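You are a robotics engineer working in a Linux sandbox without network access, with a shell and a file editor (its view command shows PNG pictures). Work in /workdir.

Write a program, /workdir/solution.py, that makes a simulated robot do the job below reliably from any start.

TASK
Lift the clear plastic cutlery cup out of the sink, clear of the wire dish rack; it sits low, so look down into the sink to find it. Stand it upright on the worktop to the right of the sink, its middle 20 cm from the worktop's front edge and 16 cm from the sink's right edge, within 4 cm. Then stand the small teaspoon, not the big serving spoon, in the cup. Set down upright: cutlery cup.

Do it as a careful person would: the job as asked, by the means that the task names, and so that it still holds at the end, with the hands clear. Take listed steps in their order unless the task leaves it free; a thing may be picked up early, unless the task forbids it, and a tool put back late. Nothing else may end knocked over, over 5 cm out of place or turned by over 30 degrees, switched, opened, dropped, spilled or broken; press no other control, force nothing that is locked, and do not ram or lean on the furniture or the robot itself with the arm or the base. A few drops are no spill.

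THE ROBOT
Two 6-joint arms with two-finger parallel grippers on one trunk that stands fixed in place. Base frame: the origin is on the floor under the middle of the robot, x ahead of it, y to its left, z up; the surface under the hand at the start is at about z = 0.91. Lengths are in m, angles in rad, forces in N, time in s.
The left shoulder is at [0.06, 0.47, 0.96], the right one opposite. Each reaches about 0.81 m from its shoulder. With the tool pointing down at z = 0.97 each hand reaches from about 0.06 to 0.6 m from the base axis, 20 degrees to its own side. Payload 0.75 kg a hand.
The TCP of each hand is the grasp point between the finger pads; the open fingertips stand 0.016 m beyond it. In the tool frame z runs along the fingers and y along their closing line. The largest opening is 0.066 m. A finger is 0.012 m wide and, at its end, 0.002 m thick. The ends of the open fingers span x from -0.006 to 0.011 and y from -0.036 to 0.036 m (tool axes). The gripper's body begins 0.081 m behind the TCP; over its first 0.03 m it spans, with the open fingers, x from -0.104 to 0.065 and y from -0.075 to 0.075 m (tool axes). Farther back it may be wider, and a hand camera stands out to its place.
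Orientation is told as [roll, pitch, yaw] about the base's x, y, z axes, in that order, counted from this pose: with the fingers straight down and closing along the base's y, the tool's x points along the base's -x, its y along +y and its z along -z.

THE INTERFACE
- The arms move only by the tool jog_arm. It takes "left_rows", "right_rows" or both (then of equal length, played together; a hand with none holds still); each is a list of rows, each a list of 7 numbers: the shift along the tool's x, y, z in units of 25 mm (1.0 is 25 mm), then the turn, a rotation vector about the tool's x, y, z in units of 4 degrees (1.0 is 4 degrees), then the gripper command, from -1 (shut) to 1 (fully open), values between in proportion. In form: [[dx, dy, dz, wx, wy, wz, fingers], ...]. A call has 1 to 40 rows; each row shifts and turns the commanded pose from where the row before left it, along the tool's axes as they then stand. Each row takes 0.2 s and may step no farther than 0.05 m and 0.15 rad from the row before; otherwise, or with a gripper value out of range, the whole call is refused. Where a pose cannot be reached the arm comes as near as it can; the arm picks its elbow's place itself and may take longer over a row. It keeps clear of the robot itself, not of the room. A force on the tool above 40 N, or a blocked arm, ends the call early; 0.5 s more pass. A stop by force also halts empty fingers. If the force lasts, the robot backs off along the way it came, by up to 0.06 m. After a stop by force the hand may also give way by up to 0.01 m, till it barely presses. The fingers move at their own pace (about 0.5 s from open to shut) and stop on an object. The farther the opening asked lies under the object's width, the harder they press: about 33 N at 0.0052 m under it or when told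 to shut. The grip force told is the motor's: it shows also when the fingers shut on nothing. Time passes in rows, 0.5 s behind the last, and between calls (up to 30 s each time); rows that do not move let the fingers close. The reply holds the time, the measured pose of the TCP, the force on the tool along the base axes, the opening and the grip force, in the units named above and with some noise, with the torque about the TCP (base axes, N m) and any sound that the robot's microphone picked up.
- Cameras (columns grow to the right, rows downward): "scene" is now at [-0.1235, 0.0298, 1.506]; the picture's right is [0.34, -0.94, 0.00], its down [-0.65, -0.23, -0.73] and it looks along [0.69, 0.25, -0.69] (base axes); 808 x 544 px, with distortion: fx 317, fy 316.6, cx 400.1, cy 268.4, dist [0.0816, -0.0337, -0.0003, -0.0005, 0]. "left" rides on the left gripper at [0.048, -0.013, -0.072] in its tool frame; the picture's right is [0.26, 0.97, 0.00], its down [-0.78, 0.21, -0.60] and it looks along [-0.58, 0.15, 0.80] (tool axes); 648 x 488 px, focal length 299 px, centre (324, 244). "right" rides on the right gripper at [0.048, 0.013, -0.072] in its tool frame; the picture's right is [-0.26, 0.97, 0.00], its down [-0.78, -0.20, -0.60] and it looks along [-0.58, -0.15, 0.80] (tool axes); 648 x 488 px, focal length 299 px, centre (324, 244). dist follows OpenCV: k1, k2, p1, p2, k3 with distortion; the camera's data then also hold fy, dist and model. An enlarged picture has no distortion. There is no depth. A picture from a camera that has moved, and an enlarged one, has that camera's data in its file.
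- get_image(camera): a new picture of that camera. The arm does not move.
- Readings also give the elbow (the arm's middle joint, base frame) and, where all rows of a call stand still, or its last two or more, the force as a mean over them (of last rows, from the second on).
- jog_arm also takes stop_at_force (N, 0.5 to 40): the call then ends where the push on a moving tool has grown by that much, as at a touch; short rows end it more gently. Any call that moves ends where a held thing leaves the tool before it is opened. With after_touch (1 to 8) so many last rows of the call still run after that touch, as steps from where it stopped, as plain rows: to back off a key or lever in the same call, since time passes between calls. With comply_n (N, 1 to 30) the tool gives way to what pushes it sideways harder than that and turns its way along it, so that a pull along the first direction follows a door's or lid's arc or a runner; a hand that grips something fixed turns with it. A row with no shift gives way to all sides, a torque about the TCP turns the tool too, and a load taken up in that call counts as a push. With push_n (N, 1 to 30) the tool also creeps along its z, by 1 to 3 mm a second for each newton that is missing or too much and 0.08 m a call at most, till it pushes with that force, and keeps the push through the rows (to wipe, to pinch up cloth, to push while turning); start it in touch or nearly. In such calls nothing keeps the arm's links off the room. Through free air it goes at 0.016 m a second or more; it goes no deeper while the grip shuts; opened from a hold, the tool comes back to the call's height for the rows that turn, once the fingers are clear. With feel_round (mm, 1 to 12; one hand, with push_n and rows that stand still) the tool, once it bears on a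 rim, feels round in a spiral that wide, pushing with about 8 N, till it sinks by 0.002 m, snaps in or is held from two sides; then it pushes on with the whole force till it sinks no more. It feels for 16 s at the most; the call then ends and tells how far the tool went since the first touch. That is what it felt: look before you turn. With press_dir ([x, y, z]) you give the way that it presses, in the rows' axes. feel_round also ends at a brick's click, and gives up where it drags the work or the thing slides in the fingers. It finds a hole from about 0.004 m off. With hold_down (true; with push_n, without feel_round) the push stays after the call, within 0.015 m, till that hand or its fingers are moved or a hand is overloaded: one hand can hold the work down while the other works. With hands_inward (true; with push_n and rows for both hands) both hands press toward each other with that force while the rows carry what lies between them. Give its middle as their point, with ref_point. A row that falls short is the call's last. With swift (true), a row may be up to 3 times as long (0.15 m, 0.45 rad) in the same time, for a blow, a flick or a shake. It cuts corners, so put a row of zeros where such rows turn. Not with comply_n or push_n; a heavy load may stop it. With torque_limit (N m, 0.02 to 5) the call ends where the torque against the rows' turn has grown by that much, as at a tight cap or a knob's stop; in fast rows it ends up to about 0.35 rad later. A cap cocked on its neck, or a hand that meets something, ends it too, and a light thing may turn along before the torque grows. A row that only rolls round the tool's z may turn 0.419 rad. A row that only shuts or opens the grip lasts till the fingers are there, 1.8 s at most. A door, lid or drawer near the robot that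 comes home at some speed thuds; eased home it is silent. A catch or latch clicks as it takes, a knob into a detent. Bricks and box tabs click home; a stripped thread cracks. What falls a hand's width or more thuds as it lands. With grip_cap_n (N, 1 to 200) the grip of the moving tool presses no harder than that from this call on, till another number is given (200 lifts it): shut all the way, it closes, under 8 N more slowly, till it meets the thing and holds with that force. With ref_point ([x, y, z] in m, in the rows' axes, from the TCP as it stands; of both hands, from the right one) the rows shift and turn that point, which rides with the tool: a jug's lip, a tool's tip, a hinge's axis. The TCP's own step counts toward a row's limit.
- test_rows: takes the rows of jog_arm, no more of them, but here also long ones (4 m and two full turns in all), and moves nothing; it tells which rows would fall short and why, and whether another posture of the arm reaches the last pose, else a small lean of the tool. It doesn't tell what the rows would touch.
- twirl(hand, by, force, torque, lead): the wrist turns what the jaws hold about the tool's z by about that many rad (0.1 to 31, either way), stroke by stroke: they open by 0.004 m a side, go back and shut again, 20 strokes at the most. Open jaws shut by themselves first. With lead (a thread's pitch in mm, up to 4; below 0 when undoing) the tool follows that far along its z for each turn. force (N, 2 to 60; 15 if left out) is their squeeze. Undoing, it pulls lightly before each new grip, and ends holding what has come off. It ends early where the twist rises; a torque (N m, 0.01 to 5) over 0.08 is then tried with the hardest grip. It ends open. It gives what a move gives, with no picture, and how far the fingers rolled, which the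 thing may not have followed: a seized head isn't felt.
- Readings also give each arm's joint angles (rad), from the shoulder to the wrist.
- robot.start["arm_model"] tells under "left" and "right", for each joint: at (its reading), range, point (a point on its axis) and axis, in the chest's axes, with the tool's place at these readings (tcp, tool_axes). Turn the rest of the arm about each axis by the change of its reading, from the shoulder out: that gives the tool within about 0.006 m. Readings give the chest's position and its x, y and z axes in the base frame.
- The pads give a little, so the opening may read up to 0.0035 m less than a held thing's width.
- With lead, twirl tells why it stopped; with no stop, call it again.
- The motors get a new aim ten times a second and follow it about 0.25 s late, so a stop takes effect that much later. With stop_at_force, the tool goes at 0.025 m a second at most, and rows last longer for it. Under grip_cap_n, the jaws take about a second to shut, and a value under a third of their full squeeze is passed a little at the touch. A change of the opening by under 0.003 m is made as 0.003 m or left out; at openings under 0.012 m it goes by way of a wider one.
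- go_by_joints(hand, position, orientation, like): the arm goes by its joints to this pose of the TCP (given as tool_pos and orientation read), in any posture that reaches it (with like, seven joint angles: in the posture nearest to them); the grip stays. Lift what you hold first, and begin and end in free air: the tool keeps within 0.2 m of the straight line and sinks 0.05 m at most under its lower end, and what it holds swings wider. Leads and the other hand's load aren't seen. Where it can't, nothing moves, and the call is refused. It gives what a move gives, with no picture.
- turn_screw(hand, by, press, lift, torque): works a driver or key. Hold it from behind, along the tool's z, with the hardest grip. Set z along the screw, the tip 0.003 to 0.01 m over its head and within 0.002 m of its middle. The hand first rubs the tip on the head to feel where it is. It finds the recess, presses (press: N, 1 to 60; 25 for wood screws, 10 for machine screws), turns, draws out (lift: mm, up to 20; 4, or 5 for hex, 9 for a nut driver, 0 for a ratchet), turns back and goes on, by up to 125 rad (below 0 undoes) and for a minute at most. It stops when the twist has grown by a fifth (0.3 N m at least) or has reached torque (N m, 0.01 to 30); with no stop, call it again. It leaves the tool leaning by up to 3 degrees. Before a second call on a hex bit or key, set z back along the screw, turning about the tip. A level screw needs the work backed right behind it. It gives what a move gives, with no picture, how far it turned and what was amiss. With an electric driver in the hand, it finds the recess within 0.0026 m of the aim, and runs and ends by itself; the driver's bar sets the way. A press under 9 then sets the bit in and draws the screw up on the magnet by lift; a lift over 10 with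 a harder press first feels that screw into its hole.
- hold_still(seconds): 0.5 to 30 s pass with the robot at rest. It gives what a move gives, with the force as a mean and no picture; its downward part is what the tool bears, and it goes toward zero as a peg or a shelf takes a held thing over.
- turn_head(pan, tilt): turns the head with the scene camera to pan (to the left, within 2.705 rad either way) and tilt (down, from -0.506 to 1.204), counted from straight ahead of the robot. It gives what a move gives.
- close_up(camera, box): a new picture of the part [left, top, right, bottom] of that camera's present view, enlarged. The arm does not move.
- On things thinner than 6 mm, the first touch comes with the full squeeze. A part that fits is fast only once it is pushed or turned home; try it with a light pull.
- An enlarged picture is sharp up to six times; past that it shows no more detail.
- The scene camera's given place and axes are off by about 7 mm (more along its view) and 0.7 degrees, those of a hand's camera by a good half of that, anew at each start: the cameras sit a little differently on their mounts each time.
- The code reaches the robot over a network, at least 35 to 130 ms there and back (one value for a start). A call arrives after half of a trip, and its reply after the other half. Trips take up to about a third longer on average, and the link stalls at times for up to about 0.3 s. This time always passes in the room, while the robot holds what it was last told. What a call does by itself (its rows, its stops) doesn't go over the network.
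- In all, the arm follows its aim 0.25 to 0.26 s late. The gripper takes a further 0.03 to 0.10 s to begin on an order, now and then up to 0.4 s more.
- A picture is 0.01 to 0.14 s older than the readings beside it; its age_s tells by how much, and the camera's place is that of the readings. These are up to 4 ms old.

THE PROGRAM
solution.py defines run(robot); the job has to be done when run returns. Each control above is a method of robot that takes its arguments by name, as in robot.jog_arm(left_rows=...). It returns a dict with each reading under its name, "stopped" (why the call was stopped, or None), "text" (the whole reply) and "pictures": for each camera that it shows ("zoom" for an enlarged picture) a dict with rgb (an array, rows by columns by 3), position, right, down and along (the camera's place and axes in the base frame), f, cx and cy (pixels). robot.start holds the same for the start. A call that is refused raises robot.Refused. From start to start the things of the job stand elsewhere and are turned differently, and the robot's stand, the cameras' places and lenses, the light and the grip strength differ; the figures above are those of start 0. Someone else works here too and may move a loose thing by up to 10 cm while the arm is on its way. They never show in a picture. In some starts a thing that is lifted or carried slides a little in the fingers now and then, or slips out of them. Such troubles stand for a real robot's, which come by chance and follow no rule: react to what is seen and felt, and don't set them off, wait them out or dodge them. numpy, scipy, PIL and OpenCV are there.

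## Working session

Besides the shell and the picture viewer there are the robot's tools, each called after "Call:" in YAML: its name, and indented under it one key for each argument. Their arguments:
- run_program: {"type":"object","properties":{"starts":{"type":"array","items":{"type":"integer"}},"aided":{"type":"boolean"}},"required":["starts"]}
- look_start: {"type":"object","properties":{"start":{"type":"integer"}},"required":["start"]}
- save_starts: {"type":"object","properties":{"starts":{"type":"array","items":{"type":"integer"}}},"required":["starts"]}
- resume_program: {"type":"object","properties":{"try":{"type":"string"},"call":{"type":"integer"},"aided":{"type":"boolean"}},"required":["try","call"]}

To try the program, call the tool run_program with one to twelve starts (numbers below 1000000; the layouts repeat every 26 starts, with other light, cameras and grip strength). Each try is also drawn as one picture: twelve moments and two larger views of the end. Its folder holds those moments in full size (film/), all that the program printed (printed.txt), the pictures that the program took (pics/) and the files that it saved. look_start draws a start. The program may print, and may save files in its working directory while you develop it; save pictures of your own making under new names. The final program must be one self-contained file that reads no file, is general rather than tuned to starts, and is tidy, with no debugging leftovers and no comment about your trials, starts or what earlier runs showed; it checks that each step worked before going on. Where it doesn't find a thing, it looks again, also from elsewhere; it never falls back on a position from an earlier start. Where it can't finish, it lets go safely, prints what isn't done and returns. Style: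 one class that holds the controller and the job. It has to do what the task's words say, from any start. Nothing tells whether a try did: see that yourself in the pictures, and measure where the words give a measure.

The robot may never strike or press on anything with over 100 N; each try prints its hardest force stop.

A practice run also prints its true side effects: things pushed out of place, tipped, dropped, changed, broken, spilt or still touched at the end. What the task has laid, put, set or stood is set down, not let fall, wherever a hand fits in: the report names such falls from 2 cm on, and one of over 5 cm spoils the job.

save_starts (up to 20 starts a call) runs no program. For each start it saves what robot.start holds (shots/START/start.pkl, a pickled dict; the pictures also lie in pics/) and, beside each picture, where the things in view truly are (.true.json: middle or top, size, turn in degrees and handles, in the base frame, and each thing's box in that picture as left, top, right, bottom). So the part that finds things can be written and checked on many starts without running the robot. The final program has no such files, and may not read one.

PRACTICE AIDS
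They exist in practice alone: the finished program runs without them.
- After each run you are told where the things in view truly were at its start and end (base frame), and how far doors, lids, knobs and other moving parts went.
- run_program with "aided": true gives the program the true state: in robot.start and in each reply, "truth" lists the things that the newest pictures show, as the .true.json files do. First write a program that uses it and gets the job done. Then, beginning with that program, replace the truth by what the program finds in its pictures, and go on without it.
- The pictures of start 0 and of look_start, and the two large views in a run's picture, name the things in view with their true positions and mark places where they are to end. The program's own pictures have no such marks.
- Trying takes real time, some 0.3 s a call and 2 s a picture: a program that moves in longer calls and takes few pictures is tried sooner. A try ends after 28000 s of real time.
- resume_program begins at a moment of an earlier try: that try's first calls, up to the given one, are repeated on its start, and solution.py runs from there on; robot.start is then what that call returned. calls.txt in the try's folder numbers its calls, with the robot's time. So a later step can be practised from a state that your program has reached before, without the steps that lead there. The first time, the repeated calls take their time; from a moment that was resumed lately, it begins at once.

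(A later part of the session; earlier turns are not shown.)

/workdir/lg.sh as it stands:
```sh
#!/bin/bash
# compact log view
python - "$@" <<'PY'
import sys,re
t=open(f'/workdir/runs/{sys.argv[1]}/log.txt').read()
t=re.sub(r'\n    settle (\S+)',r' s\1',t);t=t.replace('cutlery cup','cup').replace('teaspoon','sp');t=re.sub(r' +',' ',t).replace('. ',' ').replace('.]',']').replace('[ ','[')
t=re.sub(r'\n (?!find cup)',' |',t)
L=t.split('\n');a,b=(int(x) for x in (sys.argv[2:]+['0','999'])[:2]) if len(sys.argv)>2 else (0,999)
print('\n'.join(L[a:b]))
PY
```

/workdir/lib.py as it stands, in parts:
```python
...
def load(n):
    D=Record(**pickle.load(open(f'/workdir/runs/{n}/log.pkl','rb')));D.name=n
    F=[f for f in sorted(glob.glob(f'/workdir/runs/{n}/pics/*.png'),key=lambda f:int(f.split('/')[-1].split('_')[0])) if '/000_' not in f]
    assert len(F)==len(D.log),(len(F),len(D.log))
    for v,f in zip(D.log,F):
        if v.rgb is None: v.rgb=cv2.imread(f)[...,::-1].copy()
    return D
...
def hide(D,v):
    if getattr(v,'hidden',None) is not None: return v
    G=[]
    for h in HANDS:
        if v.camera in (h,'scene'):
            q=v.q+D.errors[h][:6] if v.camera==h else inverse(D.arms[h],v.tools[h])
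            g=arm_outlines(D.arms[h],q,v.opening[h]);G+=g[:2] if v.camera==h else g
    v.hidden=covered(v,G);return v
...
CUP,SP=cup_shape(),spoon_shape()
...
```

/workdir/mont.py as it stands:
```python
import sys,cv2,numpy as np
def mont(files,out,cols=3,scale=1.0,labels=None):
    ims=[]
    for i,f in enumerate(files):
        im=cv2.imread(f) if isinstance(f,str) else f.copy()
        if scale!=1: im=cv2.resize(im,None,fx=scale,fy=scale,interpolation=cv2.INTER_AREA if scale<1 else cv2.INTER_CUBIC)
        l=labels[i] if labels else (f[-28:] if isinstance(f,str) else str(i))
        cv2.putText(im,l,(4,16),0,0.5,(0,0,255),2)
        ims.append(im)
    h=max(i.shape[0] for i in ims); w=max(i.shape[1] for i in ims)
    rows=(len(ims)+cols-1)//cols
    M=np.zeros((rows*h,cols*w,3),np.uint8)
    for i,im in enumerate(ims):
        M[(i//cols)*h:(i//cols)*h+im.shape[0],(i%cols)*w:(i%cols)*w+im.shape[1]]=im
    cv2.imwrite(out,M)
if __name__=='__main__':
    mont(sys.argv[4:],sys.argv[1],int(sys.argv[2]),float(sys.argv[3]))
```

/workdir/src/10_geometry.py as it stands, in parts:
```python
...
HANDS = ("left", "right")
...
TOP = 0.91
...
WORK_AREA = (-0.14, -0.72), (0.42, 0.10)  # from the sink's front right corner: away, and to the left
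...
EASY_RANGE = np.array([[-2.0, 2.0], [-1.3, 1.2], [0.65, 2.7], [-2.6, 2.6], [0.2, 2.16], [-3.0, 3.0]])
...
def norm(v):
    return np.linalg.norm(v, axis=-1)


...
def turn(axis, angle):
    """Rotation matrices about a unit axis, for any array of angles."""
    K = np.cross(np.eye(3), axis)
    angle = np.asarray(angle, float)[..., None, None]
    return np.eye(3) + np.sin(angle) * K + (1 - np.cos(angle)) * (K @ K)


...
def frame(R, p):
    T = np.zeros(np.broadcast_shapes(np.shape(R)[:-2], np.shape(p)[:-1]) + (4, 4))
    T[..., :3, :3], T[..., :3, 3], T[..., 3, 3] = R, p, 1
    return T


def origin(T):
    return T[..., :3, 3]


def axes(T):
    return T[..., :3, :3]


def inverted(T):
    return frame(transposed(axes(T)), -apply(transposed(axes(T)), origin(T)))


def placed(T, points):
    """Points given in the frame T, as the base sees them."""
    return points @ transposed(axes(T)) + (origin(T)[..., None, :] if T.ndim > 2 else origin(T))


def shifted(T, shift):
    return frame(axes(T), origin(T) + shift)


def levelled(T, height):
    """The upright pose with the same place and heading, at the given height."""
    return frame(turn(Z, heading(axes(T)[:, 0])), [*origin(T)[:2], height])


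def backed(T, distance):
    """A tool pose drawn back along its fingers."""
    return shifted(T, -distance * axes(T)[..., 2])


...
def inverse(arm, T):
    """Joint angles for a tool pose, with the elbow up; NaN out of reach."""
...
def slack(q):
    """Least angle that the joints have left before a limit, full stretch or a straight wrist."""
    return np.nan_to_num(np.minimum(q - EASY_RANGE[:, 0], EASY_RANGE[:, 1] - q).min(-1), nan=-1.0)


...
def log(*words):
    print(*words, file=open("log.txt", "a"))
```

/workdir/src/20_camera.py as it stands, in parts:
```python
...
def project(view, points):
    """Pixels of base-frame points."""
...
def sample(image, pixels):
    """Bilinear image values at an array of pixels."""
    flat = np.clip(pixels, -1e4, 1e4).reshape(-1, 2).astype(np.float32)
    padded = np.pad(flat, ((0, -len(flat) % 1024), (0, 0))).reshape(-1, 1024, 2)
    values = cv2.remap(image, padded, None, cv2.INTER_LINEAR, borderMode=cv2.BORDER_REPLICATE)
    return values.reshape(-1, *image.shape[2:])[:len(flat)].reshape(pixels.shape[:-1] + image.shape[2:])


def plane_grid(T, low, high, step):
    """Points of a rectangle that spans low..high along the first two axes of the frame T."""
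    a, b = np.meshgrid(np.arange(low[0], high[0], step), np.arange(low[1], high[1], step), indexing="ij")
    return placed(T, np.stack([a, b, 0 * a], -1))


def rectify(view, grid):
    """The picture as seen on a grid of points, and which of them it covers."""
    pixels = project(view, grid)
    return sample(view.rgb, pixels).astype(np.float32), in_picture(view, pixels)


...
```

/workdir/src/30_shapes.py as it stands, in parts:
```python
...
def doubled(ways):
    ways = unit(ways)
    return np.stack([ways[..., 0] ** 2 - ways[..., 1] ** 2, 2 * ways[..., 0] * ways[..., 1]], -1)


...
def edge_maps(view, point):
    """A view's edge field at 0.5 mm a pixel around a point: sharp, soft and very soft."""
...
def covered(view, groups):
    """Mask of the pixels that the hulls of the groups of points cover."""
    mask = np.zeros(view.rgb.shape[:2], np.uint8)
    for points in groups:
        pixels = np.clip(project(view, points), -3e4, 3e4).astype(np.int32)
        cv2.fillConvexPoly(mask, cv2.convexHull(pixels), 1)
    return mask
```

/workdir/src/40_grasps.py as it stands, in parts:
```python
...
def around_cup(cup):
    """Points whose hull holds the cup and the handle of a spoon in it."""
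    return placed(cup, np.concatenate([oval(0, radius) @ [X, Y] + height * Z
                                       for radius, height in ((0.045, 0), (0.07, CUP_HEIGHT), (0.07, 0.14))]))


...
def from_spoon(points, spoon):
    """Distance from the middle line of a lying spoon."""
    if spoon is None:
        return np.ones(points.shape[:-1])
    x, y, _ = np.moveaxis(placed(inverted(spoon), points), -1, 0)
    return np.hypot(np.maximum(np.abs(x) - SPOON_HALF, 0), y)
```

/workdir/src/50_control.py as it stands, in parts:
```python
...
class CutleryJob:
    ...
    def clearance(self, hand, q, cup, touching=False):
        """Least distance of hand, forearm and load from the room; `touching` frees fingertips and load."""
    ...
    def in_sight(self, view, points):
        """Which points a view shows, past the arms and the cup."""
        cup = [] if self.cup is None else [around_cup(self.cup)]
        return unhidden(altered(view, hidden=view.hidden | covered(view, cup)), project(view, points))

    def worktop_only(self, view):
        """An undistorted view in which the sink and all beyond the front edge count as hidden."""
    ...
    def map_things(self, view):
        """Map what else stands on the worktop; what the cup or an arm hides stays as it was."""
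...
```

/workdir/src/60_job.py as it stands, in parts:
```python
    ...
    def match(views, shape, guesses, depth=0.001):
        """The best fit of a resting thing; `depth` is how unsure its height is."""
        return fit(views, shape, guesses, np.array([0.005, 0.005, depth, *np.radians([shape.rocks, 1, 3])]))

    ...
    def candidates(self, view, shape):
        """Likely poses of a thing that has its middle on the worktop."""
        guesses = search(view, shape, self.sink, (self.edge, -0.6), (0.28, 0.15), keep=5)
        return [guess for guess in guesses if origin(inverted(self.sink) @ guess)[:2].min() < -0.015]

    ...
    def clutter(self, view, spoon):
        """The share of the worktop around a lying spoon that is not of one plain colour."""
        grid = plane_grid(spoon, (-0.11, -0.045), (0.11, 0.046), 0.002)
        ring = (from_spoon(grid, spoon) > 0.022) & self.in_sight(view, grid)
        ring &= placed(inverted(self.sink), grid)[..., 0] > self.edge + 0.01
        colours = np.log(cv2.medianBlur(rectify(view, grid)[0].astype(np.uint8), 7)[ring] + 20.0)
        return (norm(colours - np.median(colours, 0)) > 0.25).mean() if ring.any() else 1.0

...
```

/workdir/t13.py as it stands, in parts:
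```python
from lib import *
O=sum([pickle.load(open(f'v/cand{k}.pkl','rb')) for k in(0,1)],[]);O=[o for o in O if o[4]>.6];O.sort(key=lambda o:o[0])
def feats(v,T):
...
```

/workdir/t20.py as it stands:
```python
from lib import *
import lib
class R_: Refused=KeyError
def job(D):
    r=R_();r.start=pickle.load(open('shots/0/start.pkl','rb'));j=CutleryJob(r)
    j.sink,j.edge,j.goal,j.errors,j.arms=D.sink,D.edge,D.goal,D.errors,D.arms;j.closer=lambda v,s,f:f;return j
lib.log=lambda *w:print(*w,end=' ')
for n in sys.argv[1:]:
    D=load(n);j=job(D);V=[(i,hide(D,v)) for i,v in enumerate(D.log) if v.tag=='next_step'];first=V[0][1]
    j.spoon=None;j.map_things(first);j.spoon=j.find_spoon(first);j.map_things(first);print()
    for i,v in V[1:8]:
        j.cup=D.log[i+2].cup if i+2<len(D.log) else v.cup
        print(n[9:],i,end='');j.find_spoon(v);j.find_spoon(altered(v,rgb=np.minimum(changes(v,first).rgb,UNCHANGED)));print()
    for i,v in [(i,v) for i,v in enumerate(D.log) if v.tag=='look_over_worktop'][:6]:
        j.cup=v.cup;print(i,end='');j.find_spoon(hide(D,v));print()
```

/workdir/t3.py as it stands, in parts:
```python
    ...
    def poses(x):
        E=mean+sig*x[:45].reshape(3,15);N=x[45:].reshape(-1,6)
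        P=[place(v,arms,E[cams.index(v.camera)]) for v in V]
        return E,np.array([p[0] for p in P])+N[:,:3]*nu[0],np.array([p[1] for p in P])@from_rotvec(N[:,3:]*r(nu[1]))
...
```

```bash
cd /workdir; ./lg.sh 021_start339 | cut -c1-900; echo ------; ./lg.sh 021_start340 | cut -c1-700
```

```text
matches 36 of 9
edges -0.138 [-0.117 -0.118 -0.118 -0.118 -0.119 -0.119]
goal [0.4555 -0.0915 0.91 ] t 56
 find cup scene 0.29 [0.501 -0.22 0.911] -14 |find sp scene 1.30 0.74 [0.552 -0.095 0.91 ] 105 |find sp scene 0.00 0.00 [0.248 -0.529 0.91 ] -1 |find sp right 1.37 0.77 [0.552 -0.093 0.91 ] 106 |find sp right 0.73 0.58 [0.579 -0.428 0.911] 113 |find sp left 1.24 0.76 [0.553 -0.096 0.91 ] 107 |sink 0.72 0.75 [0.482 0.165 0.661]
CUP left 0.95 False 12 [0.317 0 0.91 ] t 102 |hover 0.79 0.71 [0 2 -1 1 0 0] |shut 0.0010 |held cup 0.50 1.02 [2 -0 -1 -0 -1 0] |carry 1.00 0 |held cup 0.50 0.45 [0 0 0 -0 1 0] |carry 0.95 0 s1.0 s0.7 s1.9 s4.5 |down [2 1.8 4.6]
 find cup scene 0.53 [0.315 0.005 0.91 ] 61 |find sp scene 1.28 0.68 [0.552 -0.095 0.91 ] 107 |find sp scene 0.74 0.13 [0.344 0.029 0.91 ] -129 |find sp right 1.41 0.76 [0.551 -0.093 0.91 ] 107 |find sp right 0.53 0.71 [0.569 -0.418 0.91 ] -90 |find sp left 1.19 0.75 [0.552 -0.096 0.91 ] 107
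CUP right 0.95 True 16 [0.456 -0.091 0.91 ] t 189 |hover 0.59 0.86 [0 -3 -0 0 1 1] |shut 0.0010 |held cup 0.42 0.32 [2 -1 -2 0 0 -0] |carry 1.00 0 |held cup 0.36 0.41 [2 -1 -5 -0 -0 0] |carry 1.00 0 s0.1 s-0.8 s-0.2 s0.8 s2.4 s2.7 s1.4 s1.9 s3.2 |down [-0.6 0.3 -6.5]
 find cup scene 0.58 [0.45 -0.09 0.909] 50 |find sp scene 0.86 0.44 [0.513 -0.075 0.91 ] -146 |find sp scene 0.85 0.00 [0.512 -0.075 0.909] -145
SPOON right 0.03 False 52 [[-0.259, 0.234, -0.937], [0.011, -0.002, 0.019]] [0.433 -0.281 0.91 ] t 231
STOPPED stopped in row 2 (right hand): the force on the tool passed its limit at 40 N (the readings are from after the stop); the commanded pose is now the measured one
SETBACK no way to the sp
 find cup scene 0.55 [0.423 -0.055 0.912] 49 |find sp scene 0.81 0.07 [0.485 -0.03 0.91 ] -143
SPOON right 0.04 False 2 [[-0.5, 0.0, -0.866], [-0.03, 0.0, 0.015]] [0.433 -0.281 0.91 ] t 266 |hover 0.35 1.00 [92 13 -0 -11 -1 10]
SETBACK the sp is no longer where it was
 find cup scene 0.58 [0.395 -0.073 0.911] 55 |find sp scene 0.88 0.03 [0.448 -0.055 0.909] -140
SPOON right 0.03 False 51 [[-0.259, -0.234, -0.937], [0.003, 0.002, 0.02]] [0.433 -0.281 0.91 ] t 300
travel right [0.011 0.015 0.013 0.005 0.004 0.003 0.003] [0.224 0.001] |hover 0.61 1.00 [-115 37 1 7 1 18]
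SETBACK the sp is no longer where it was
travel right [0.012 0.015 0.011 0.005 0.004 0.003 0.003] [0.001 0.224]
 find cup scene 0.58 [0.394 -0.073 0.911] 55 |find sp scene 0.87 0.03 [0.449 -0.054 0.909] -139
SPOON right 0.00 False 19 [[-0.259, 0.0, -0.966], [-0.021, 0.0, 0.018]] [0.433 -0.281 0.91 ] t 328
travel right [0.02 0.004 0.006 0.009 0.003 0.003 0.004] [0.227 0.003] |hover 0.81 0.67 [-22 97 0 -15 3 -33]
SETBACK the sp is no longer where it was
travel right [0.018 0.003 0.005 0.008 0.001 0.001 0.001] [0.002 0.224]
 find cup scene 0.60 [0.382 -0.075 0.91 ] 55 |find sp scene 0.83 0.00 [0.432 -0.056 0.91 ] -137
SPOON right 0.05 False 5 [[-0.259, 0.0, -0.966], [-0.04, 0.0, 0.018]] [0.433 -0.281 0.91 ] t 350 |hover 0.49 0.90 [-70 65 1 8 2 36]
SETBACK the sp is no longer where it was
 find cup scene 0.63 [0.354 -0.062 0.91 ] 79 |find sp scene 0.94 0.03 [0.385 -0.077 0.91 ] -113
SPOON right 0.05 False 39 [[-0.5, 0.0, -0.866], [0.004, 0.0, 0.018]] [0.433 -0.311 0.91 ] t 369 |hover 0.67 0.99 [-88 20 0 8 -1 -10]
SETBACK the sp is no longer where it was
 find cup scene 0.62 [0.356 -0.047 0.909] 69 |find sp scene 0.96 0.03 [0.39 -0.048 0.91 ] -122
SPOON right 0.02 False 41 [[-0.5, -0.21, -0.84], [0.006, 0.002, 0.021]] [0.433 -0.311 0.91 ] t 386
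travel right [0.004 0.004 0.007 0.006 0.004 0.002 0.002] [0.224 0.003] |hover 0.58 1.00 [-66 21 0 -9 1 -8]
SETBACK the sp is no longer where it was
travel right [0.003 0.003 0.006 0.006 0.004 0.001 0.002] [0.002 0.224]
 find cup scene 0.63 [0.352 -0.049 0.91 ] 74 |find sp scene 0.96 0.04 [0.384 -0.058 0.91 ] -116
SPOON right 0.04 False 17 [[-0.5, 0.0, -0.866], [-0.018, 0.0, 0.018]] [0.433 -0.281 0.91 ] t 409
travel right [0.009 0.012 0.008 0.006 0.009 0.01 0.006] [0.224 0.008] |hover 0.55 0.96 [-49 -30 -0 5 -1 4]
SETBACK the sp is no longer where it was

------
matches 36 of 9
edges -0.148 [-0.117 -0.114 -0.118 -0.118 -0.119 -0.119]
goal [0.5029 -0.1315 0.91 ] t 54
 find cup scene 0.27 [0.552 -0.253 0.91 ] -16 |find sp scene 1.15 0.10 [0.559 -0.153 0.911] -29
SPOON right 0.66 False 73 [[0.259, 0.234, -0.937], [-0.001, -0.002, 0.019]] [0.514 -0.321 0.91 ] t 54 |hover 0.94 0.64 [66 59 1 22 2 1]
SETBACK the sp is no longer where it was
 find cup scene 0.27 [0.551 -0.254 0.91 ] -17 |find sp scene 0.98 0.01 [0.643 -0.125 0.912] -24 |sink 0.74 0.72 [0.522 0.127 0.657]
CUP left 0.42 False 14 [0.362 0.018 0.91 ] t 93 |hover 0.71 0.84 [0 1 -0 1 0 0] |shut 0.0013 |held cup 0.51 1.04 [5 -1 -2 -1 -1 0] |carry 0.82 0 |held cup 0.56 1.13 [0 -0 -0 -0 0 0] |carry 0.88 0 s-0.5 s0.4 s2.4 s3.1 s2.4 s2.4 s2.1 s2.6 s3.6 |down [1.8 0.4 -1.6]
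 find cup scene 0.56 [0.361 0.017 0.911] -30 |find sp scene 0.94 0.01 [0.643 -0.125 0.912] -24
CUP right 0.94 True 33 [0.503 -0.131 0.91 ] t 143 |hover 0.48 0.81 [5 2 0 -0 -1 1] |shut 0.0013 |held cup 0.40 1.08 [2 -1 -2 -2 -0 -1] |carry 1.00 0 |held cup 0.27 0.68 [0 -2 -6 -1 -0 0] |carry 1.00 0 s-0.4 s-0.4 s-0.4 s-1.2 s-0.3 s-0.4 s1.3 s2.2 s2.7 s3.9 |down [2.1 0.5 -2.4]
 find cup scene 0.42 [0.504 -0.122 0.911] -127 |find sp scene 0.75 0.20 [0.635 -0.481 0.911] -80 |find sp scene 0.39 0.00 [0.537 -0.168 0.91 ] 152 |find sp right 0.51 0.00 [0.485 -0.06 0.91 ] 75 |find sp right 0.75 0.27 [0.644 -0.514 0.91 ] 134 |find sp left 1.13 0.01 [0.647 -0.126 0.911] -23
CUP right 0.98 False 34 [0.394 -0.372 0.91 ] t 232 |hover 0.54 0.88 [-1 5 0 0 -1 -0] |shut 0.0013 |held cup 0.43 0.59 [-1 2 3 2 1 -0] |carry 1.00 0 |held cup 0.43 1.29 [-3 -3 -2 -2 1 0] |carry 1.00 0 s-0.0 s-0.3 s-0.3 s-0.5 s-1.0 s-0.9 s0.6 s2.4 s3.8 |down [1.4 -1.3 0.4]
 find cup scene 0.51 [0.39 -0.37 0.912] 0 |find sp scene 0.98 0.02 [0.643 -0.125 0.911] -24
CUP right 0.99 True 40 [0.503 -0.131 0.91 ] t 285 |hover 0.57 0.92 [5 -2 0 1 -1 -0] |shut 0.0013 |held cup 0.43 1.25 [-0 -2 3 0 1 1] |carry 0.96 0 |held cup 0.42 0.64 [-2 -1 -4 1 1 -1] |carry 0.87 0 s-0.6 s-1.3 s1.3 s2.0 s0.1 s2.2 s2.2 s2.5 s3.0 |down [1 -1.6 -4 ]
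 find cup scene 0.35 [0.504 -0.135 0.909] -180 |find sp scene 0.75 0.19 [0.635 -0.48 0.911] -78 |find sp scene 0.59 0.00 [0.646 -0.125 0.91 ] -24 |find sp right 0.64 0.00 [0.641 -0.144 0.91 ] -4 |find sp right 0.74 0.30 [0.645 -0.516 0.91 ] 137 |find sp left 1.09 0.01 [0.646 -0.126 0.91 ] -23
CUP right 0.99 False 40 [0.394 -0.372 0.91 ] t 373 |hover 0.54 0.91 [1 -0 -0 1 -1 0] |shut 0.0013 |held cup 0.39 0.63 [1 -3 3 -0 1 1] |carry 1.00 0 |held cup 0.42 1.24 [-3 3 1 1 2 -0] |carry 1.00 0 s-0.8 s-0.3 s-0.5 s-1.5 s-2.8 s-1.3 s0.1 s1.0 s2.6 |down [0.4 0.2 0.2]
 find cup scene 0.52 [0.39 -0.369 0.913] 0 |find sp scene 0.98 0.02 [0.643 -0.125 0.911] -24
CUP right 0.99 True 40 [0.503 -0.131 0.91 ] t 422 |hover 0.59 0.92 [5 -2 0 1 -1 -0] |shut 0.0013 |held cup 0.43 1.26 [-1 -0 2 0 2 0] |carry 0.94 0 |held cup 0.40 0.64 [-1 -1 -0 0 0 -0] |carry 0.99 0 s0.5 s0.8 s2.1 s2.9 s2.2 s2.2 s3.2 s3.3 s3.0 s5.3 |down [-0 2 0.3]
 find cup scene 0.33 [0.504 -0.13 0.909] -180 |find sp scene 0.76 0.19 [0.636 -0.482 0.912] -78 |find sp scene 0.40 0.00 [0.545 -0.099 0.91 ] -1 |find sp right 0.45 0.00 [0.644 -0.154 0.91 ] 7 |find sp right 0.68 0.36 [0.629 -0.438 0.91 ] -109 |find sp left 1.12 0.01 [0.646 -0.126 0.91 ] -23
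SETBACK no arm can take the sp
 find cup scene 0.42 [0.5 -0.128 0.91 ] 180 |find sp scene 0.78 0.20 [0.636 -0.481 0.912] -78 |find sp scene 0.47 0.00 [0.667 -0.112 0.91 ] 145 |find sp right 0.54 0.14 [0.643 -0.1 0.91 ] -96 |find sp right 0.73 0.41 [0.634 -0.423 0.911] 67 |find sp left 1.15 0.01 [0.645 -0.126 0.91 ] -23
SETBACK no arm can take the sp
 find cup scene 0.42 [0.5 -0.128 0.91 ] 180 |find sp scene 0.75 0.20 [0.635 -0.481 0.912] -80 |find sp scene 0.41 0.00 [0.546 -0.099 0.91 ] -2 |find sp right 0.69 0.00 [0.648 -0.127 0.911] -22 |find sp right 0.72 0.31 [0.644 -0.512 0.91 ] 133 |find sp left 1.09 0.00 [0.646 -0.126 0.911] -23
SETBACK no arm can take the sp
 find cup scene 0.42 [0.5 -0.128 0.911] -180 |find sp scene 0.75 0.19 [0.635 -0.48 0.911] -79 |find sp scene 0.44 0.00 [0.525 -0.169 0.911] 151 |find sp right 0.43 0.00 [0.647 -0.154 0.91 ] 7 |find sp right 0.74 0.29 [0.646 -0.516 0.91 ] 134 |find sp left 1.11 0.00 [0.645 -0.126 0.911] -23
SETBACK no arm can take the sp
 find cup scene 0.43 [0.5 -0.128 0.91 ] 180 |find sp scene 0.72 0.19 [0.635 -0.478 0.912] -79 |find sp scene 0.44 0.00 [0.525 -0.169 0.911] 151 |find sp right 0.43 0.00 [0.644 -0.153 0.91 ] 7 |find sp right 0.69 0.29 [0.645 -0.514 0.91 ] 134 |find sp left 1.08 0.01 [0.648 -0.127 0.91 ] -23
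SETBACK no arm can take the sp
 find cup scene 0.43 [0.5 -0.128 0.91 ] -180 |find sp scene 0.77 0.19 [0.635 -0.483 0.912] -78 |find sp scene 0.48 0.00 [0.667 -0.112 0.91 ] 145 |find sp right 0.44 0.00 [0.645 -0.153 0.91 ] 8 |find sp right 0.69 0.28 [0.644 -0.513 0.909] 134 |find sp left 1.12 0.01 [0.645 -0.126 0.91 ] -23
SETBACK no arm can take the sp
 find cup scene 0.43 [0.5 -0.128 0.91 ] -180 |find sp scene 0.77 0.19 [0.635 -0.48 0.911] -78 |find sp scene 0.47 0.00 [0.668 -0.111 0.91 ] 144 |find sp right 0.60 0.00 [0.644 -0.14 0.91 ] -7 |find sp right 0.63 0.18 [0.661 -0.529 0.911] -49 |find sp left 1.19 0.00 [0.645 -0.126 0.911] -23
SETBACK no arm can take the sp
```

```bash
cd /workdir && ./lg.sh 021_start342 | cut -c1-800; echo ------; ./lg.sh 021_start344 | cut -c1-800
```

```text
matches 36 of 9
edges -0.127 [-0.118 -0.118 -0.118 -0.118]
goal [0.4445 -0.0849 0.91 ] t 49
 find cup scene 0.29 [0.495 -0.211 0.91 ] -13 |find sp scene 1.00 0.00 [0.374 -0.116 0.91 ] -144
SPOON right 0.75 False 59 [[0.0, 0.0, -1.0], [0.001, 0.0, 0.016]] [0.425 -0.275 0.91 ] t 49 |hover 1.15 0.89 [-5 -1 -1 3 -1 -2] s0.0 s-0.2 s-0.6 s0.0 s0.5 s2.0 s2.9 s4.4 |table [0.1 -1.1 1.2] |shut 0.0050
STOPPED stopped in row 5 (right hand): the held thing left the tool; the commanded pose is now the measured one
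SETBACK the sp did not come up
 find cup scene 0.30 [0.495 -0.211 0.91 ] -13 |find sp scene 1.01 0.00 [0.38 -0.114 0.911] -143
SPOON right 0.75 False 49 [[-0.259, 0.0, -0.966], [0.003, 0.0, 0.018]] [0.425 -0.275 0.91 ] t 91 |hover 1.22 0.88 [-4 -3 -0 -7 -1 -4] s0.4 s0.8 s2.5 s1.9 s2.5 s3.5 s6.0 |table [0 0.6 2 ] |shut 0.0050 |carry 0.91 0 s0.1 s-1.9 s-1.0 s-1.0 s-0.2 s-0.4 s-0.0 |down [-1.6 -2.4 -1.8]
 find cup scene 0.29 [0.495 -0.211 0.91 ] -13 |find sp scene 1.05 0.00 [0.422 -0.278 0.911] 0 |sink 0.67 0.67 [0.467 0.172 0.656]
CUP left 0.94 False 10 [0.334 0.005 0.91 ] t 160 |hover 0.73 0.71 [-1 0 2 1 0 -1] |shut 0.0014 |held cup 0.46 0.99 [-3 0 -4 -0 1 -0] |carry 0.81 0 |held cup 0.58 0.38 [-1 -1 -2 -0 1 -0] |carry 0.62 0 s1.4 s0.2 s-0.4 s1.5 s2.8 s4.0 |down [-2.3 -1.2 -1.7]
 find cup scene 0.60 [0.33 0.003 0.911] 89 |find sp scene 1.06 0.00 [0.422 -0.278 0.911] 0
CUP right 0.97 True 14 [0.445 -0.085 0.91 ] t 211 |hover 0.52 0.85 [0 -3 0 1 1 -0] |shut 0.0014 |held cup 0.35 0.48 [-1 2 -1 1 1 -0] |carry 1.00 0 |held cup 0.27 0.65 [0 -1 -6 -1 -0 0] |carry 1.00 0 s0.5 s-0.2 s0.7 s2.3 s0.7 s2.0 s2.7 s4.1 |down [-1.6 1.2 -2.4]
 find cup scene 0.57 [0.44 -0.084 0.911] 81 |find sp scene 1.04 0.00 [0.422 -0.278 0.911] -1
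SPOON right 0.72 True 10 [[0.5, 0.0, -0.866], [-0.044, 0.0, 0.018]] [0.444 -0.06 0.98 ] t 260 |hover 0.96 1.00 [-0 1 1 -12 -0 1] s0.4 s-0.4 s-0.2 s-0.1 s-0.2 s1.5 s3.1 s4.4 |table [2.7 -0.8 1.1] |shut 0.0077 |carry 0.87 12 |cup below 0.60 0.91 [-0 -0 0 0 -0 0] |held spoon 0.89 0.81 [2 1 0 4 -1 0] |carry 0.93 12 |in [0.6 -1.6 0.8] 0.0076
 find cup scene 0.54 [0.44 -0.084 0.911] 81 |stands 1.04

------
matches 35 of 9
edges -0.142 [-0.119 -0.119 -0.118 -0.119 -0.119 -0.119]
goal [0.453 -0.186 0.91 ] t 50
 find cup scene 0.27 [0.504 -0.3 0.91 ] -21 |find sp scene 1.49 0.08 [0.45 -0.25 0.91] 154
SPOON right 0.75 False 59 [[0.0, 0.0, -1.0], [0.001, 0.0, 0.016]] [0.464 -0.376 0.91 ] t 50 |hover 1.27 0.56 [12 -50 1 18 -0 -5]
SETBACK the sp is no longer where it was
 find cup scene 0.28 [0.506 -0.609 0.91 ] -80 |find sp scene 1.41 0.13 [0.466 -0.196 0.91 ] 149
SPOON right 0.75 False 58 [[0.0, 0.0, -1.0], [0.009, 0.0, 0.016]] [0.434 -0.376 0.91 ] t 70 |hover 1.36 0.85 [3 -1 -1 -2 1 0] s0.5 s1.4 s1.5 s2.0 s1.1 s0.5 s1.5 s3.0 s4.2 |table [-0.2 -0.8 -0 ]
SETBACK the fingers missed the sp
 find cup scene 0.28 [0.507 -0.608 0.91 ] -80 |find sp scene 1.58 0.19 [0.465 -0.2 0.91 ] 170
SPOON right 0.75 False 49 [[-0.259, 0.0, -0.966], [0.003, 0.0, 0.018]] [0.464 -0.376 0.91 ] t 109 |hover 1.54 0.86 [1 2 -1 16 1 -0] s-1.0 s-0.6 s-0.1 s-0.4 s0.4 s2.1 s3.6 |table [-1.2 2 -0.6] |shut 0.0046 |carry 1.00 0 s-0.5 s-0.8 s-1.2 s-0.3 s-0.1 s1.5 s3.0 |down [0 0.8 1.3]
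 find cup scene 0.28 [0.506 -0.609 0.91 ] -80 |find sp scene 1.39 0.01 [0.465 -0.374 0.91 ] 88 |sink 0.69 0.75 [0.474 0.072 0.652]
CUP left 0.57 False 14 [0.312 -0.007 0.91 ] t 167 |hover 0.78 0.75 [-1 1 5 1 0 -0] |shut 0.0014 |held cup 0.63 1.03 [1 2 -4 -0 1 0] |carry 1.00 0 |held cup 0.62 1.09 [0 0 2 -0 -0 -0] |carry 1.00 0 s-1.0 s1.7 s-0.9 s-1.5 s-0.2 s0.4 s-0.2 s0.9 s2.0 s4.0 |down [-1.5 -0.1 -1.9]
 find cup scene 0.68 [0.31 -0.008 0.909] -30 |find sp scene 1.40 0.00 [0.465 -0.374 0.909] 88
CUP right 0.98 True 35 [0.453 -0.186 0.91 ] t 217 |hover 0.63 0.68 [5 2 -2 -1 -1 -1] |shut 0.0014 |held cup 0.44 1.09 [-1 2 -3 0 2 0] |carry 0.87 0 |held cup 0.57 0.52 [-1 -2 -0 -1 0 -1] |carry 0.82 0 s0.5 s0.0 s0.9 s0.9 s1.1 s1.2 s2.0 s3.0 s3.9 s5.2 |down [-2.1 1.5 -2.9]
 find cup scene 0.63 [0.448 -0.182 0.91 ] -180 |find sp scene 1.40 0.01 [0.465 -0.374 0.91 ] 89
SPOON right 0.69 True 10 [[0.5, 0.0, -0.866], [-0.044, 0.0, 0.018]] [0.448 -0.158 0.98 ] t 268 |hover 1.47 1.00 [0 -0 0 -3 -2 1] s-0.9 s-0.5 s0.3 s1.4 s3.1 s4.3 |table [0.7 -0.2 1.2] |shut 0.0073 |carry 0.91 6 |cup below 0.60 0.90 [-1 0 -0 -0 -1 0] |held spoon 1.12 0.71 [2 -1 2 -6 0 0] |carry 0.95 6 |in [0.1 -0.9 0.5] 0.0073
 find cup scene 0.57 [0.448 -0.183 0.91 ] -179 |stands 0.95
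```

```bash
cd /workdir
cat p5.py; cat > t22.py <<'E'
exec(open('t20.py').read().split('lib.log=')[0])
D=load('021_start340');j=job(D);j.mount=D.mount;V=[(i,hide(D,v)) for i,v in enumerate(D.log) if v.tag=='next_step']
j.overview=D.log[0]
j.map_things(V[0][1]);j.spoon=frame(turn(Z,np.radians(-24)),[.643,-.125,TOP]);j.map_things(V[1][1])
g=j.spoon_grasps;tools=j.spoon@g.poses
for h in HANDS:
    a=j.arms[h]
    for k in range(len(tools)):
        q=inverse(a,np.array([tools[k],backed(tools[k],.07),shifted(tools[k],.05*Z)]))
        s=slack(q)
        if s.min()>-.25:
            print(h,k,g.alongs[k],g.poses[k][:3,2].round(2),s.round(2),q[0].round(2),j.clearance(h,q,None,True).round(3))
im=V[1][1].rgb[...,::-1].copy()
grid=plane_grid(j.sink,*WORK_AREA,.002)
for p in project(V[1][1],grid[(np.abs(j.things)<.0021)]): cv2.circle(im,(int(p[0]),int(p[1])),0,(0,0,255))
cv2.imwrite('v.png',im)
print(j.arms['right'],EASY_RANGE, pickle.load(open('shots/0/start.pkl','rb'))['arm_model']['right']['range'])
E
python t22.py
```

```text
from p1 import *
import p1
def mk(opts):
    def f(cup):
        tips=[frame(turn(Y,np.radians(90-l)),[o,0,CUP_FLOOR+.002]) for l,o in opts]
        return np.concatenate([cup@upright(np.zeros(3),24)@t@frame(np.eye(3),-SPOON_TIP) for t in tips])
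    return f
if 1:
  for s in range(26):
    j,st=setup(s);o=''
    p=j.plan_spoon(frame(np.eye(3),j.goal))
    if not p.final: o='*%.2f'%p.ease;j.spoon=p.target
    for k in range(3):
        p=j.plan_cup();j.cup=p.target
        if norm(origin(j.cup)-j.goal)<1e-3: break
    p=j.plan_spoon(j.cup)
    print('%d%s %s%.2f L%.0f g%d h%d%s'%(s,o,p.hand[0],p.ease,np.degrees(np.arccos(-p.target[2,0])),p.grasp,round((np.degrees(heading(axes(inverted(j.cup)@p.target)[:,0]))+45)%90-45),'' if p.final else '!'),end='|')
  print()
right 77 0.005 [ 0.26  0.45 -0.85] [ 0.05  0.24 -0.19] [ 0.51  0.88  0.7   0.07  1.01 -2.16] [0.003 0.038 0.018]
right 86 0.005 [ 0.5   0.41 -0.76] [0.28 0.49 0.15] [ 0.59  0.79  0.93 -0.3   0.77  1.28] [-0.006  0.059  0.043]
right 87 0.005 [ 0.5   0.41 -0.76] [0.31 0.51 0.18] [ 0.6   0.78  0.96 -0.31  0.76 -1.83] [-0.003  0.051  0.04 ]
right 92 0.005 [ 0.71  0.17 -0.69] [ 0.08  0.28 -0.09] [ 0.7   0.93  0.73 -0.71  1.02  1.45] [0.01  0.059 0.06 ]
right 93 0.005 [ 0.71  0.17 -0.69] [ 0.1   0.3  -0.05] [ 0.71  0.92  0.75 -0.73  1.01 -1.66] [-0.021  0.027  0.029]
right 96 0.005 [ 0.71  0.33 -0.62] [0.41 0.54 0.32] [ 0.67  0.77  1.06 -0.82  0.71  1.77] [-0.006  0.038  0.044]
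right 97 0.005 [ 0.71  0.33 -0.62] [0.42 0.55 0.33] [ 0.68  0.78  1.07 -0.83  0.71 -1.35] [-0.035  0.009  0.015]
namespace(shoulder=array([ 0.06, -0.47,  0.96]), sense=np.float64(1.0), upper=np.float64(0.30588615529310903), crank=np.float64(0.19605216328936698), fore=np.float64(0.299927091140497), hand=np.float64(0.19980740727010096)) [[-2.    2.  ]
 [-1.3   1.2 ]
 [ 0.65  2.7 ]
 [-2.6   2.6 ]
 [ 0.2   2.16]
 [-3.    3.  ]] [[-3.05433, 3.05433], [-1.81514, 1.22173], [0.0, 0.0], [0.03491, 3.10669], [-3.05433, 3.05433], [-1.8326, 2.19911], [-3.05433, 3.05433]]
```

View /workdir/v.png

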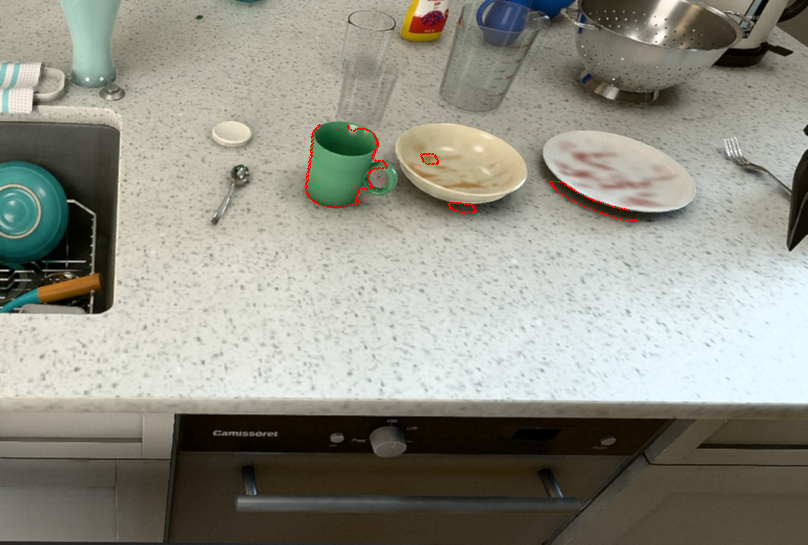

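```bash
cd /workdir && for r in 010 011 012 014 015 016 018 019 020 021; do echo "$r n=$(ls -d runs/${r}_* | wc -l): $(cat runs/${r}_*/printed.txt | grep -i '^setback' | sed 's/Setback: the //' | sort | uniq -c | sort -rn | awk '{$1=$1};1' | tr '\n' ';')"; done; echo; grep -h -B14 "fingers missed" runs/01[012489]*/log.txt runs/021*/log.txt | grep -v settle | grep "SPOON\|hover\|table\|SETBACK" | cut -c1-150 | head -50; echo; grep -h "hover" runs/01[012489]*/log.txt runs/021_start34*/log.txt | tr -d '[]' | awk '{d=sqrt($4*$4+$5*$5); if(d>18 && $2>0.5) printf "%s %s %d,%d(%d) %d | ", $2,$3,$4,$5,d,$9}'; echo; cat p1.py
```

```text
010 n=6: 2 fingers missed the teaspoon;
011 n=8: 2 teaspoon did not come up;1 teaspoon is no longer where it was;1 teaspoon did not get to its place;1 cutlery cup did not get to its place;
012 n=12: 2 fingers missed the teaspoon;1 teaspoon is no longer where it was;1 fingers missed the cutlery cup;1 cutlery cup is no longer where it was;
014 n=6: 2 teaspoon did not get to its place;1 fingers missed the teaspoon;1 cutlery cup is no longer where it was;1 cutlery cup did not get to its place;
015 n=12: 2 fingers missed the teaspoon;1 teaspoon is no longer where it was;1 teaspoon did not get to its place;1 teaspoon did not come up;
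016 n=12: 4 cutlery cup is no longer where it was;3 fingers missed the teaspoon;2 teaspoon did not get to its place;
018 n=8: 4 teaspoon is not to be seen;3 teaspoon did not get to its place;3 teaspoon did not come up;2 teaspoon is no longer where it was;1 cutlery cup is no longer where it was;1 cutlery cup did not get to its place;1 Setback: no way to the teaspoon;
019 n=8: 7 teaspoon is no longer where it was;1 teaspoon did not get to its place;1 teaspoon did not come up;
020 n=12: 6 cutlery cup is not to be seen;5 fingers missed the teaspoon;3 teaspoon did not come up;1 teaspoon is no longer where it was;1 Setback: no way to the teaspoon;
021 n=4: 9 teaspoon is no longer where it was;7 Setback: no arm can take the teaspoon;1 teaspoon did not come up;1 fingers missed the teaspoon;1 Setback: no way to the teaspoon;

SPOON right 0.75 False 78 [[0.5, 0.0, -0.866], [0.006, 0.0, 0.018]] [ 0.34  -0.045  0.91 ] t 52
  hover 1.19 0.89 [ 1.  2. -1. -8.  0.  1.]
  table [-0.2  0.2  0.6]
SETBACK the fingers missed the teaspoon
SPOON left 0.74 True 10 [[0.5, 0.0, -0.866], [-0.044, 0.0, 0.018]] [ 0.452 -0.017  0.983] t 122
  hover 1.19 1.00 [ 0.  2. -0. -2. -1.  1.]
  table [ 1.4  1.3 -0.1]
SETBACK the fingers missed the teaspoon
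  hover 0.54 0.71 [11. -3.  2. -1. -1. -1.]
SETBACK the fingers missed the cutlery cup
SPOON right 0.50 False 38 [[-0.5, 0.0, -0.866], [0.011, 0.0, 0.015]] [ 0.432 -0.146  0.91 ] t 51
  hover 1.37 1.00 [ 1. -1.  0. -2.  1. -1.]
  table [-4.4 -2.1  1.2]
SETBACK the fingers missed the teaspoon
SPOON right 0.66 False 72 [[0.259, 0.234, -0.937], [0.007, -0.002, 0.02]] [ 0.44  -0.074  0.91 ] t 50
  hover 0.93 0.83 [ 1.  2.  0.  4. -1.  2.]
  table [0.  3.2 3.2]
SETBACK the fingers missed the teaspoon
SPOON right 0.51 False 65 [[0.0, -0.469, -0.883], [0.001, 0.004, 0.02]] [ 0.462 -0.281  0.91 ] t 50
  hover 1.08 0.92 [-5.  0. -0.  1. -1.  0.]
  table [-0.6 -2.3  2.1]
SETBACK the fingers missed the teaspoon
SPOON right 0.75 False 58 [[0.0, 0.0, -1.0], [0.009, 0.0, 0.016]] [ 0.434 -0.376  0.91 ] t 70
  hover 1.36 0.85 [ 3. -1. -1. -2.  1.  0.]
  table [-0.2 -0.8 -0. ]
SETBACK the fingers missed the teaspoon

1.42 0.73 63,66(91) 13 | 1.26 0.71 -74,0(74) 1 | 0.91 0.98 34,57(66) -24 | 0.56 0.82 -9,21(22) 130 | 1.15 1.00 88,5(88) 2 | 0.83 0.99 -74,-53(91) -50 | 0.67 0.96 -62,-59(85) 120 | 1.14 0.78 -57,-98(113) 130 | 0.65 0.94 -62,-59(85) 120 | 0.66 0.97 -61,-59(84) 120 | 1.10 0.81 -52,-104(116) -59 | 0.67 0.97 -64,-59(87) 121 | 0.94 0.64 66,59(88) 1 | 1.27 0.56 12,-50(51) -5 | 
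# offline planner test on all layouts
import glob,json,pickle,time
exec(''.join(open(f).read() for f in sorted(glob.glob('src/*.py'))))
np.set_printoptions(suppress=True,linewidth=200,precision=3)
class R_: Refused=KeyError
def setup(s):
    r=R_();r.start=pickle.load(open(f'shots/{s}/start.pkl','rb'));j=CutleryJob(r);T={}
    for f in glob.glob(f'shots/{s}/pics/*.true.json'):
        for t in json.load(open(f))['things']:
            if 'centre' in t: T[t['name']]=t
    st=(np.array(T['cutlery cup']['centre'])-[0.468,0.162,0.709])*[1,1,0]
    j.sink=frame(np.eye(3),st+[0.369,0.075,TOP]);j.edge=-0.119;j.goal=st+[.45,-.087,TOP]
    g=plane_grid(j.sink,*WORK_AREA,0.002)-st
    j.things=np.minimum(np.minimum(norm(g[...,:2]-[.61,-.23])-.045,norm(g[...,:2]-[.68,-.26])-.05),norm(g[...,:2]-[.65,-.41])-.09)
    j.overview=Record(pose=frame(np.eye(3),[-.12,0,1.5]))
    j.cup=frame(turn(Z,np.radians(-5)),st+[.467,.169,.655]);sp=T['teaspoon'];j.spoon=frame(turn(Z,np.radians(sp['yaw'])),[*sp['centre'][:2],TOP])
    return j,st
def show(p,G,st,kind):
    g=G.poses[p.grasp]
    return '%s %.2f L%.0f %s>%s %.0f'%(p.hand[0],p.ease,np.degrees(np.arcsin(g[0 if kind=='s' or G.walls[p.grasp]==0 else 1,2])),(G.alongs[p.grasp].item(),round(np.degrees(np.arcsin(g[1,2])))) if kind=='s' else G.walls[p.grasp],(origin(p.target)-st)[:2].round(2),np.degrees(heading(axes(p.target)[:,0])))
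if __name__=='__main__':
  for s in range(26):
    j,st=setup(s);t=time.time();o=[]
    p=j.plan_spoon(frame(np.eye(3),j.goal))
    if not p.final: o.append('SP '+show(p,j.spoon_grasps,st,'s'));j.spoon=p.target
    for k in range(3):
        p=j.plan_cup();o.append('C '+show(p,j.cup_grasps,st,'c'));j.cup=p.target
        if norm(origin(j.cup)-j.goal)<1e-3: break
    p=j.plan_spoon(j.cup);o.append('IN '+show(p,j.spoon_grasps,st,'s')+' side%.2f '%abs(p.target[:3,1]@unit(j.goal-[-.12,0,1.5]))+str(p.final))
    print(s,st[:2].round(2),'%.1fs'%(time.time()-t),' | '.join(o))
```

```bash
cd /workdir && cat > t23.py <<'E'
# dataset of spoon candidates -> cand.pkl
exec(open('t20.py').read().split('lib.log=')[0])
import os
part=int(sys.argv[1]);names=sorted(os.path.basename(os.path.dirname(f)) for f in glob.glob('runs/0[12]*/log.pkl') if '/017' not in f)[part::2]
out=[]
for n in names:
    D=load(n);j=job(D);first=None;seen=0
    for i,v in enumerate(D.log):
        if v.tag not in('next_step','look_over_worktop','find_spoon','step','look_for_spoon','work'): continue
        if v.tag=='next_step':
            seen+=1
            if seen>4: break
        v=hide(D,v);w=j.worktop_only(v)
        later=[u for u in D.log[i+1:] if u.tag=='hover']
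        sp=later[0].spoon if later else None;cup=later[0].cup if later else v.cup
        for g in j.candidates(w,SP):
            f=j.match([w],SP,[g])
            if f.support>.5:
                j.cup=None
                out.append(dict(run=n,i=i,tag=v.tag,cam=v.camera,pose=f.pose,support=f.support,visible=f.visible,clutter=j.clutter(w,f.pose),sp=sp,cup=cup))
    print(n,len(out),set(v.tag for v in D.log) if n==names[0] else '',flush=True)
    pickle.dump(out,open(f'cand{part}.pkl','wb'))
E
for r in 010_start52 012_start70 014_start131 019_start312; do python -c "
from lib import *
print([v.tag for v in load('$r').log][9:])"; done; (OMP_NUM_THREADS=1 timeout 3000 python t23.py 0 > t23_0.txt 2>&1 &) ; (OMP_NUM_THREADS=1 timeout 3000 python t23.py 1 > t23_1.txt 2>&1 &); sleep 120; cat t23_0.txt t23_1.txt
```

```text
['calibrate', 'calibrate', 'look', 'find_on_worktop', 'find_on_worktop', 'hover', 'look', 'find_on_worktop', 'find_on_worktop', 'look_into_sink', 'hover', 'check_held_cup', 'check_held_cup', 'check_held_cup', 'check_held_cup', 'look', 'find_on_worktop', 'find_on_worktop', 'hover', 'check_held_cup', 'check_held_cup', 'check_held_cup', 'check_held_cup', 'look', 'find_on_worktop', 'find_on_worktop', 'spoon_step', 'hover', 'check_held_spoon', 'look', 'find_on_worktop', 'find_on_worktop', 'spoon_stands']
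['calibrate', 'calibrate', 'look', 'find_on_worktop', 'hover', 'look', 'find_on_worktop', 'look_into_sink', 'hover', 'check_held_cup', 'check_held_cup', 'check_held_cup', 'check_held_cup', 'look', 'find_on_worktop', 'find_on_worktop', 'hover', 'check_held_cup', 'check_held_cup', 'check_held_cup', 'check_held_cup', 'look', 'find_on_worktop', 'find_on_worktop', 'spoon_step', 'hover', 'check_held_spoon', 'look', 'find_on_worktop', 'find_on_worktop', 'spoon_stands']
['calibrate', 'calibrate', 'next_step', 'find_cup', 'find_spoon', 'hover', 'next_step', 'find_cup', 'find_spoon', 'hover', 'next_step', 'find_cup', 'find_spoon', 'hover', 'next_step', 'find_spoon', 'look_into_sink', 'hover', 'check_held_cup', 'check_held_cup', 'check_held_cup', 'check_held_cup', 'next_step', 'find_cup', 'find_spoon', 'hover', 'check_held_cup', 'check_held_cup', 'check_held_cup', 'check_held_cup', 'next_step', 'find_cup', 'find_spoon', 'spoon_step', 'hover', 'check_held_spoon', 'next_step', 'find_cup', 'spoon_stands']
['calibrate', 'calibrate', 'next_step', 'find_cup', 'find_spoon', 'hover', 'next_step', 'find_cup', 'find_spoon', 'look_into_sink', 'hover', 'check_held_cup', 'check_held_cup', 'check_held_cup', 'check_held_cup', 'next_step', 'find_cup', 'find_spoon', 'hover', 'check_held_cup', 'check_held_cup', 'check_held_cup', 'check_held_cup', 'next_step', 'find_cup', 'find_spoon', 'spoon_step', 'hover', 'check_held_spoon', 'next_step', 'find_cup', 'spoon_stands']
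010_start52 0 {'find_on_worktop', 'spoon_step', 'look_into_sink', 'survey', 'look', 'spoon_stands', 'check_held_cup', 'hover', 'prepare', 'check_held_spoon', 'calibrate'}
010_start55 0 
010_start57 0 
011_start59 0 
011_start63 0 
011_start65 0 
011_start67 0 
012_start69 0 
012_start71 0 
012_start73 0 
012_start75 0 
012_start77 0 
012_start86 0 
013_start112 41 
013_start92 79 
013_start95 117 
014_start131 154 
014_start149 180 
010_start54 0 {'survey', 'calibrate', 'check_held_spoon', 'check_held_cup', 'spoon_step', 'look', 'hover', 'look_into_sink', 'prepare', 'spoon_stands', 'find_on_worktop'}
010_start56 0 
010_start58 0 
011_start61 0 
011_start64 0 
011_start66 0 
011_start68 0 
012_start70 0 
012_start72 0 
012_start74 0 
012_start76 0 
012_start79 0 
012_start88 0 
013_start83 31 
013_start94 62 
013_start99 100 
014_start140 133 
014_start158 171 
```

```bash
cd /workdir && pkill -f t23.py; python - <<'E'
s=open('lib.py').read()
s=s.replace("        if v.rgb is None: v.rgb","        v.tag={'look':'next_step','find_on_worktop':'find_spoon'}.get(v.tag,v.tag)\n        if v.rgb is None: v.rgb")
open('lib.py','w').write(s)
E
(OMP_NUM_THREADS=1 timeout 3000 python t23.py 0 > t23_0.txt 2>&1 &) ; (OMP_NUM_THREADS=1 timeout 3000 python t23.py 1 > t23_1.txt 2>&1 &); sleep 570; tail -n 2 t23_0.txt t23_1.txt
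```

```text
==> t23_0.txt <==
018_start305 896 
019_start312 933 

==> t23_1.txt <==
019_start313 955 
019_start317 983 
```

```bash
cd /workdir && sleep 75; tail -n 1 t23_0.txt t23_1.txt; cat > t24.py <<'E'
exec(open('t20.py').read().split('lib.log=')[0])
C=sum((pickle.load(open(f'cand{k}.pkl','rb')) for k in (0,1)),[])
runs={}
for c in C: runs.setdefault(c['run'],[]).append(c)
P=SP.points;bowl=P[:,0]>.0222;E_=SP.edges>0
parts=[bowl&E_&(P[:,1]>0),bowl&E_&(P[:,1]<0),~bowl&E_&(P[:,1]>0),~bowl&E_&(P[:,1]<0)]
for n,L in runs.items():
    D=load(n);j=job(D);maps={}
    for c in L:
        v=j.worktop_only(hide(D,D.log[c['i']]));T=c['pose']
        m=edge_maps(v,origin(T));pts,ah=placed(T,P),placed(T,P+.001*SP.ways);px=project(v,pts)
        val=sample(m.levels[0],(px+.5)*m.scale-.5);al=(val[:,:2]*doubled(project(v,ah)-px)).sum(-1)
        c['parts']=np.array([al[p].mean() for p in parts])
        c['dark']=np.array([val[bowl&(SP.shades>0),2].mean(),val[~bowl&(SP.shades>0),2].mean(),val[SP.shades<0,2].mean()])
        g=plane_grid(levelled(T,TOP),(-.11,-.045),(.11,.046),.002);rgb,seen=rectify(v,g)
        c['patch']=rgb.astype(np.uint8);c['seen']=j.in_sight(v,g)
        c['fine']=rectify(v,plane_grid(levelled(T,TOP+.007),(-.1,-.035),(.1,.035),.001))[0].astype(np.uint8)
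        c['ring']=(from_spoon(g,T)>.022)&c['seen']
        c['oncup']=c['cup'] is not None and origin(c['cup'])[2]>.9 and bool(sample(covered(v,[around_cup(c['cup'])]),project(v,origin(T))))
        sp=c['sp']
        if n=='021_start339': sp=frame(turn(Z,np.radians(107)),[.552,-.095,TOP])
        c['true']=None if sp is None else bool(norm((origin(sp)-origin(T))[:2])<.015 and axes(sp)[:,0]@axes(T)[:,0]>.95)
        c['near']=None if sp is None else bool(from_spoon(origin(T),sp)<.03)
        c['local']=origin(inverted(D.sink)@T)[:2]
pickle.dump(C,open('cands.pkl','wb'));print(len(C))
E
python t24.py
```

```text
==> t23_0.txt <==
021_start339 1094 

==> t23_1.txt <==
021_start344 1125 
2219
```

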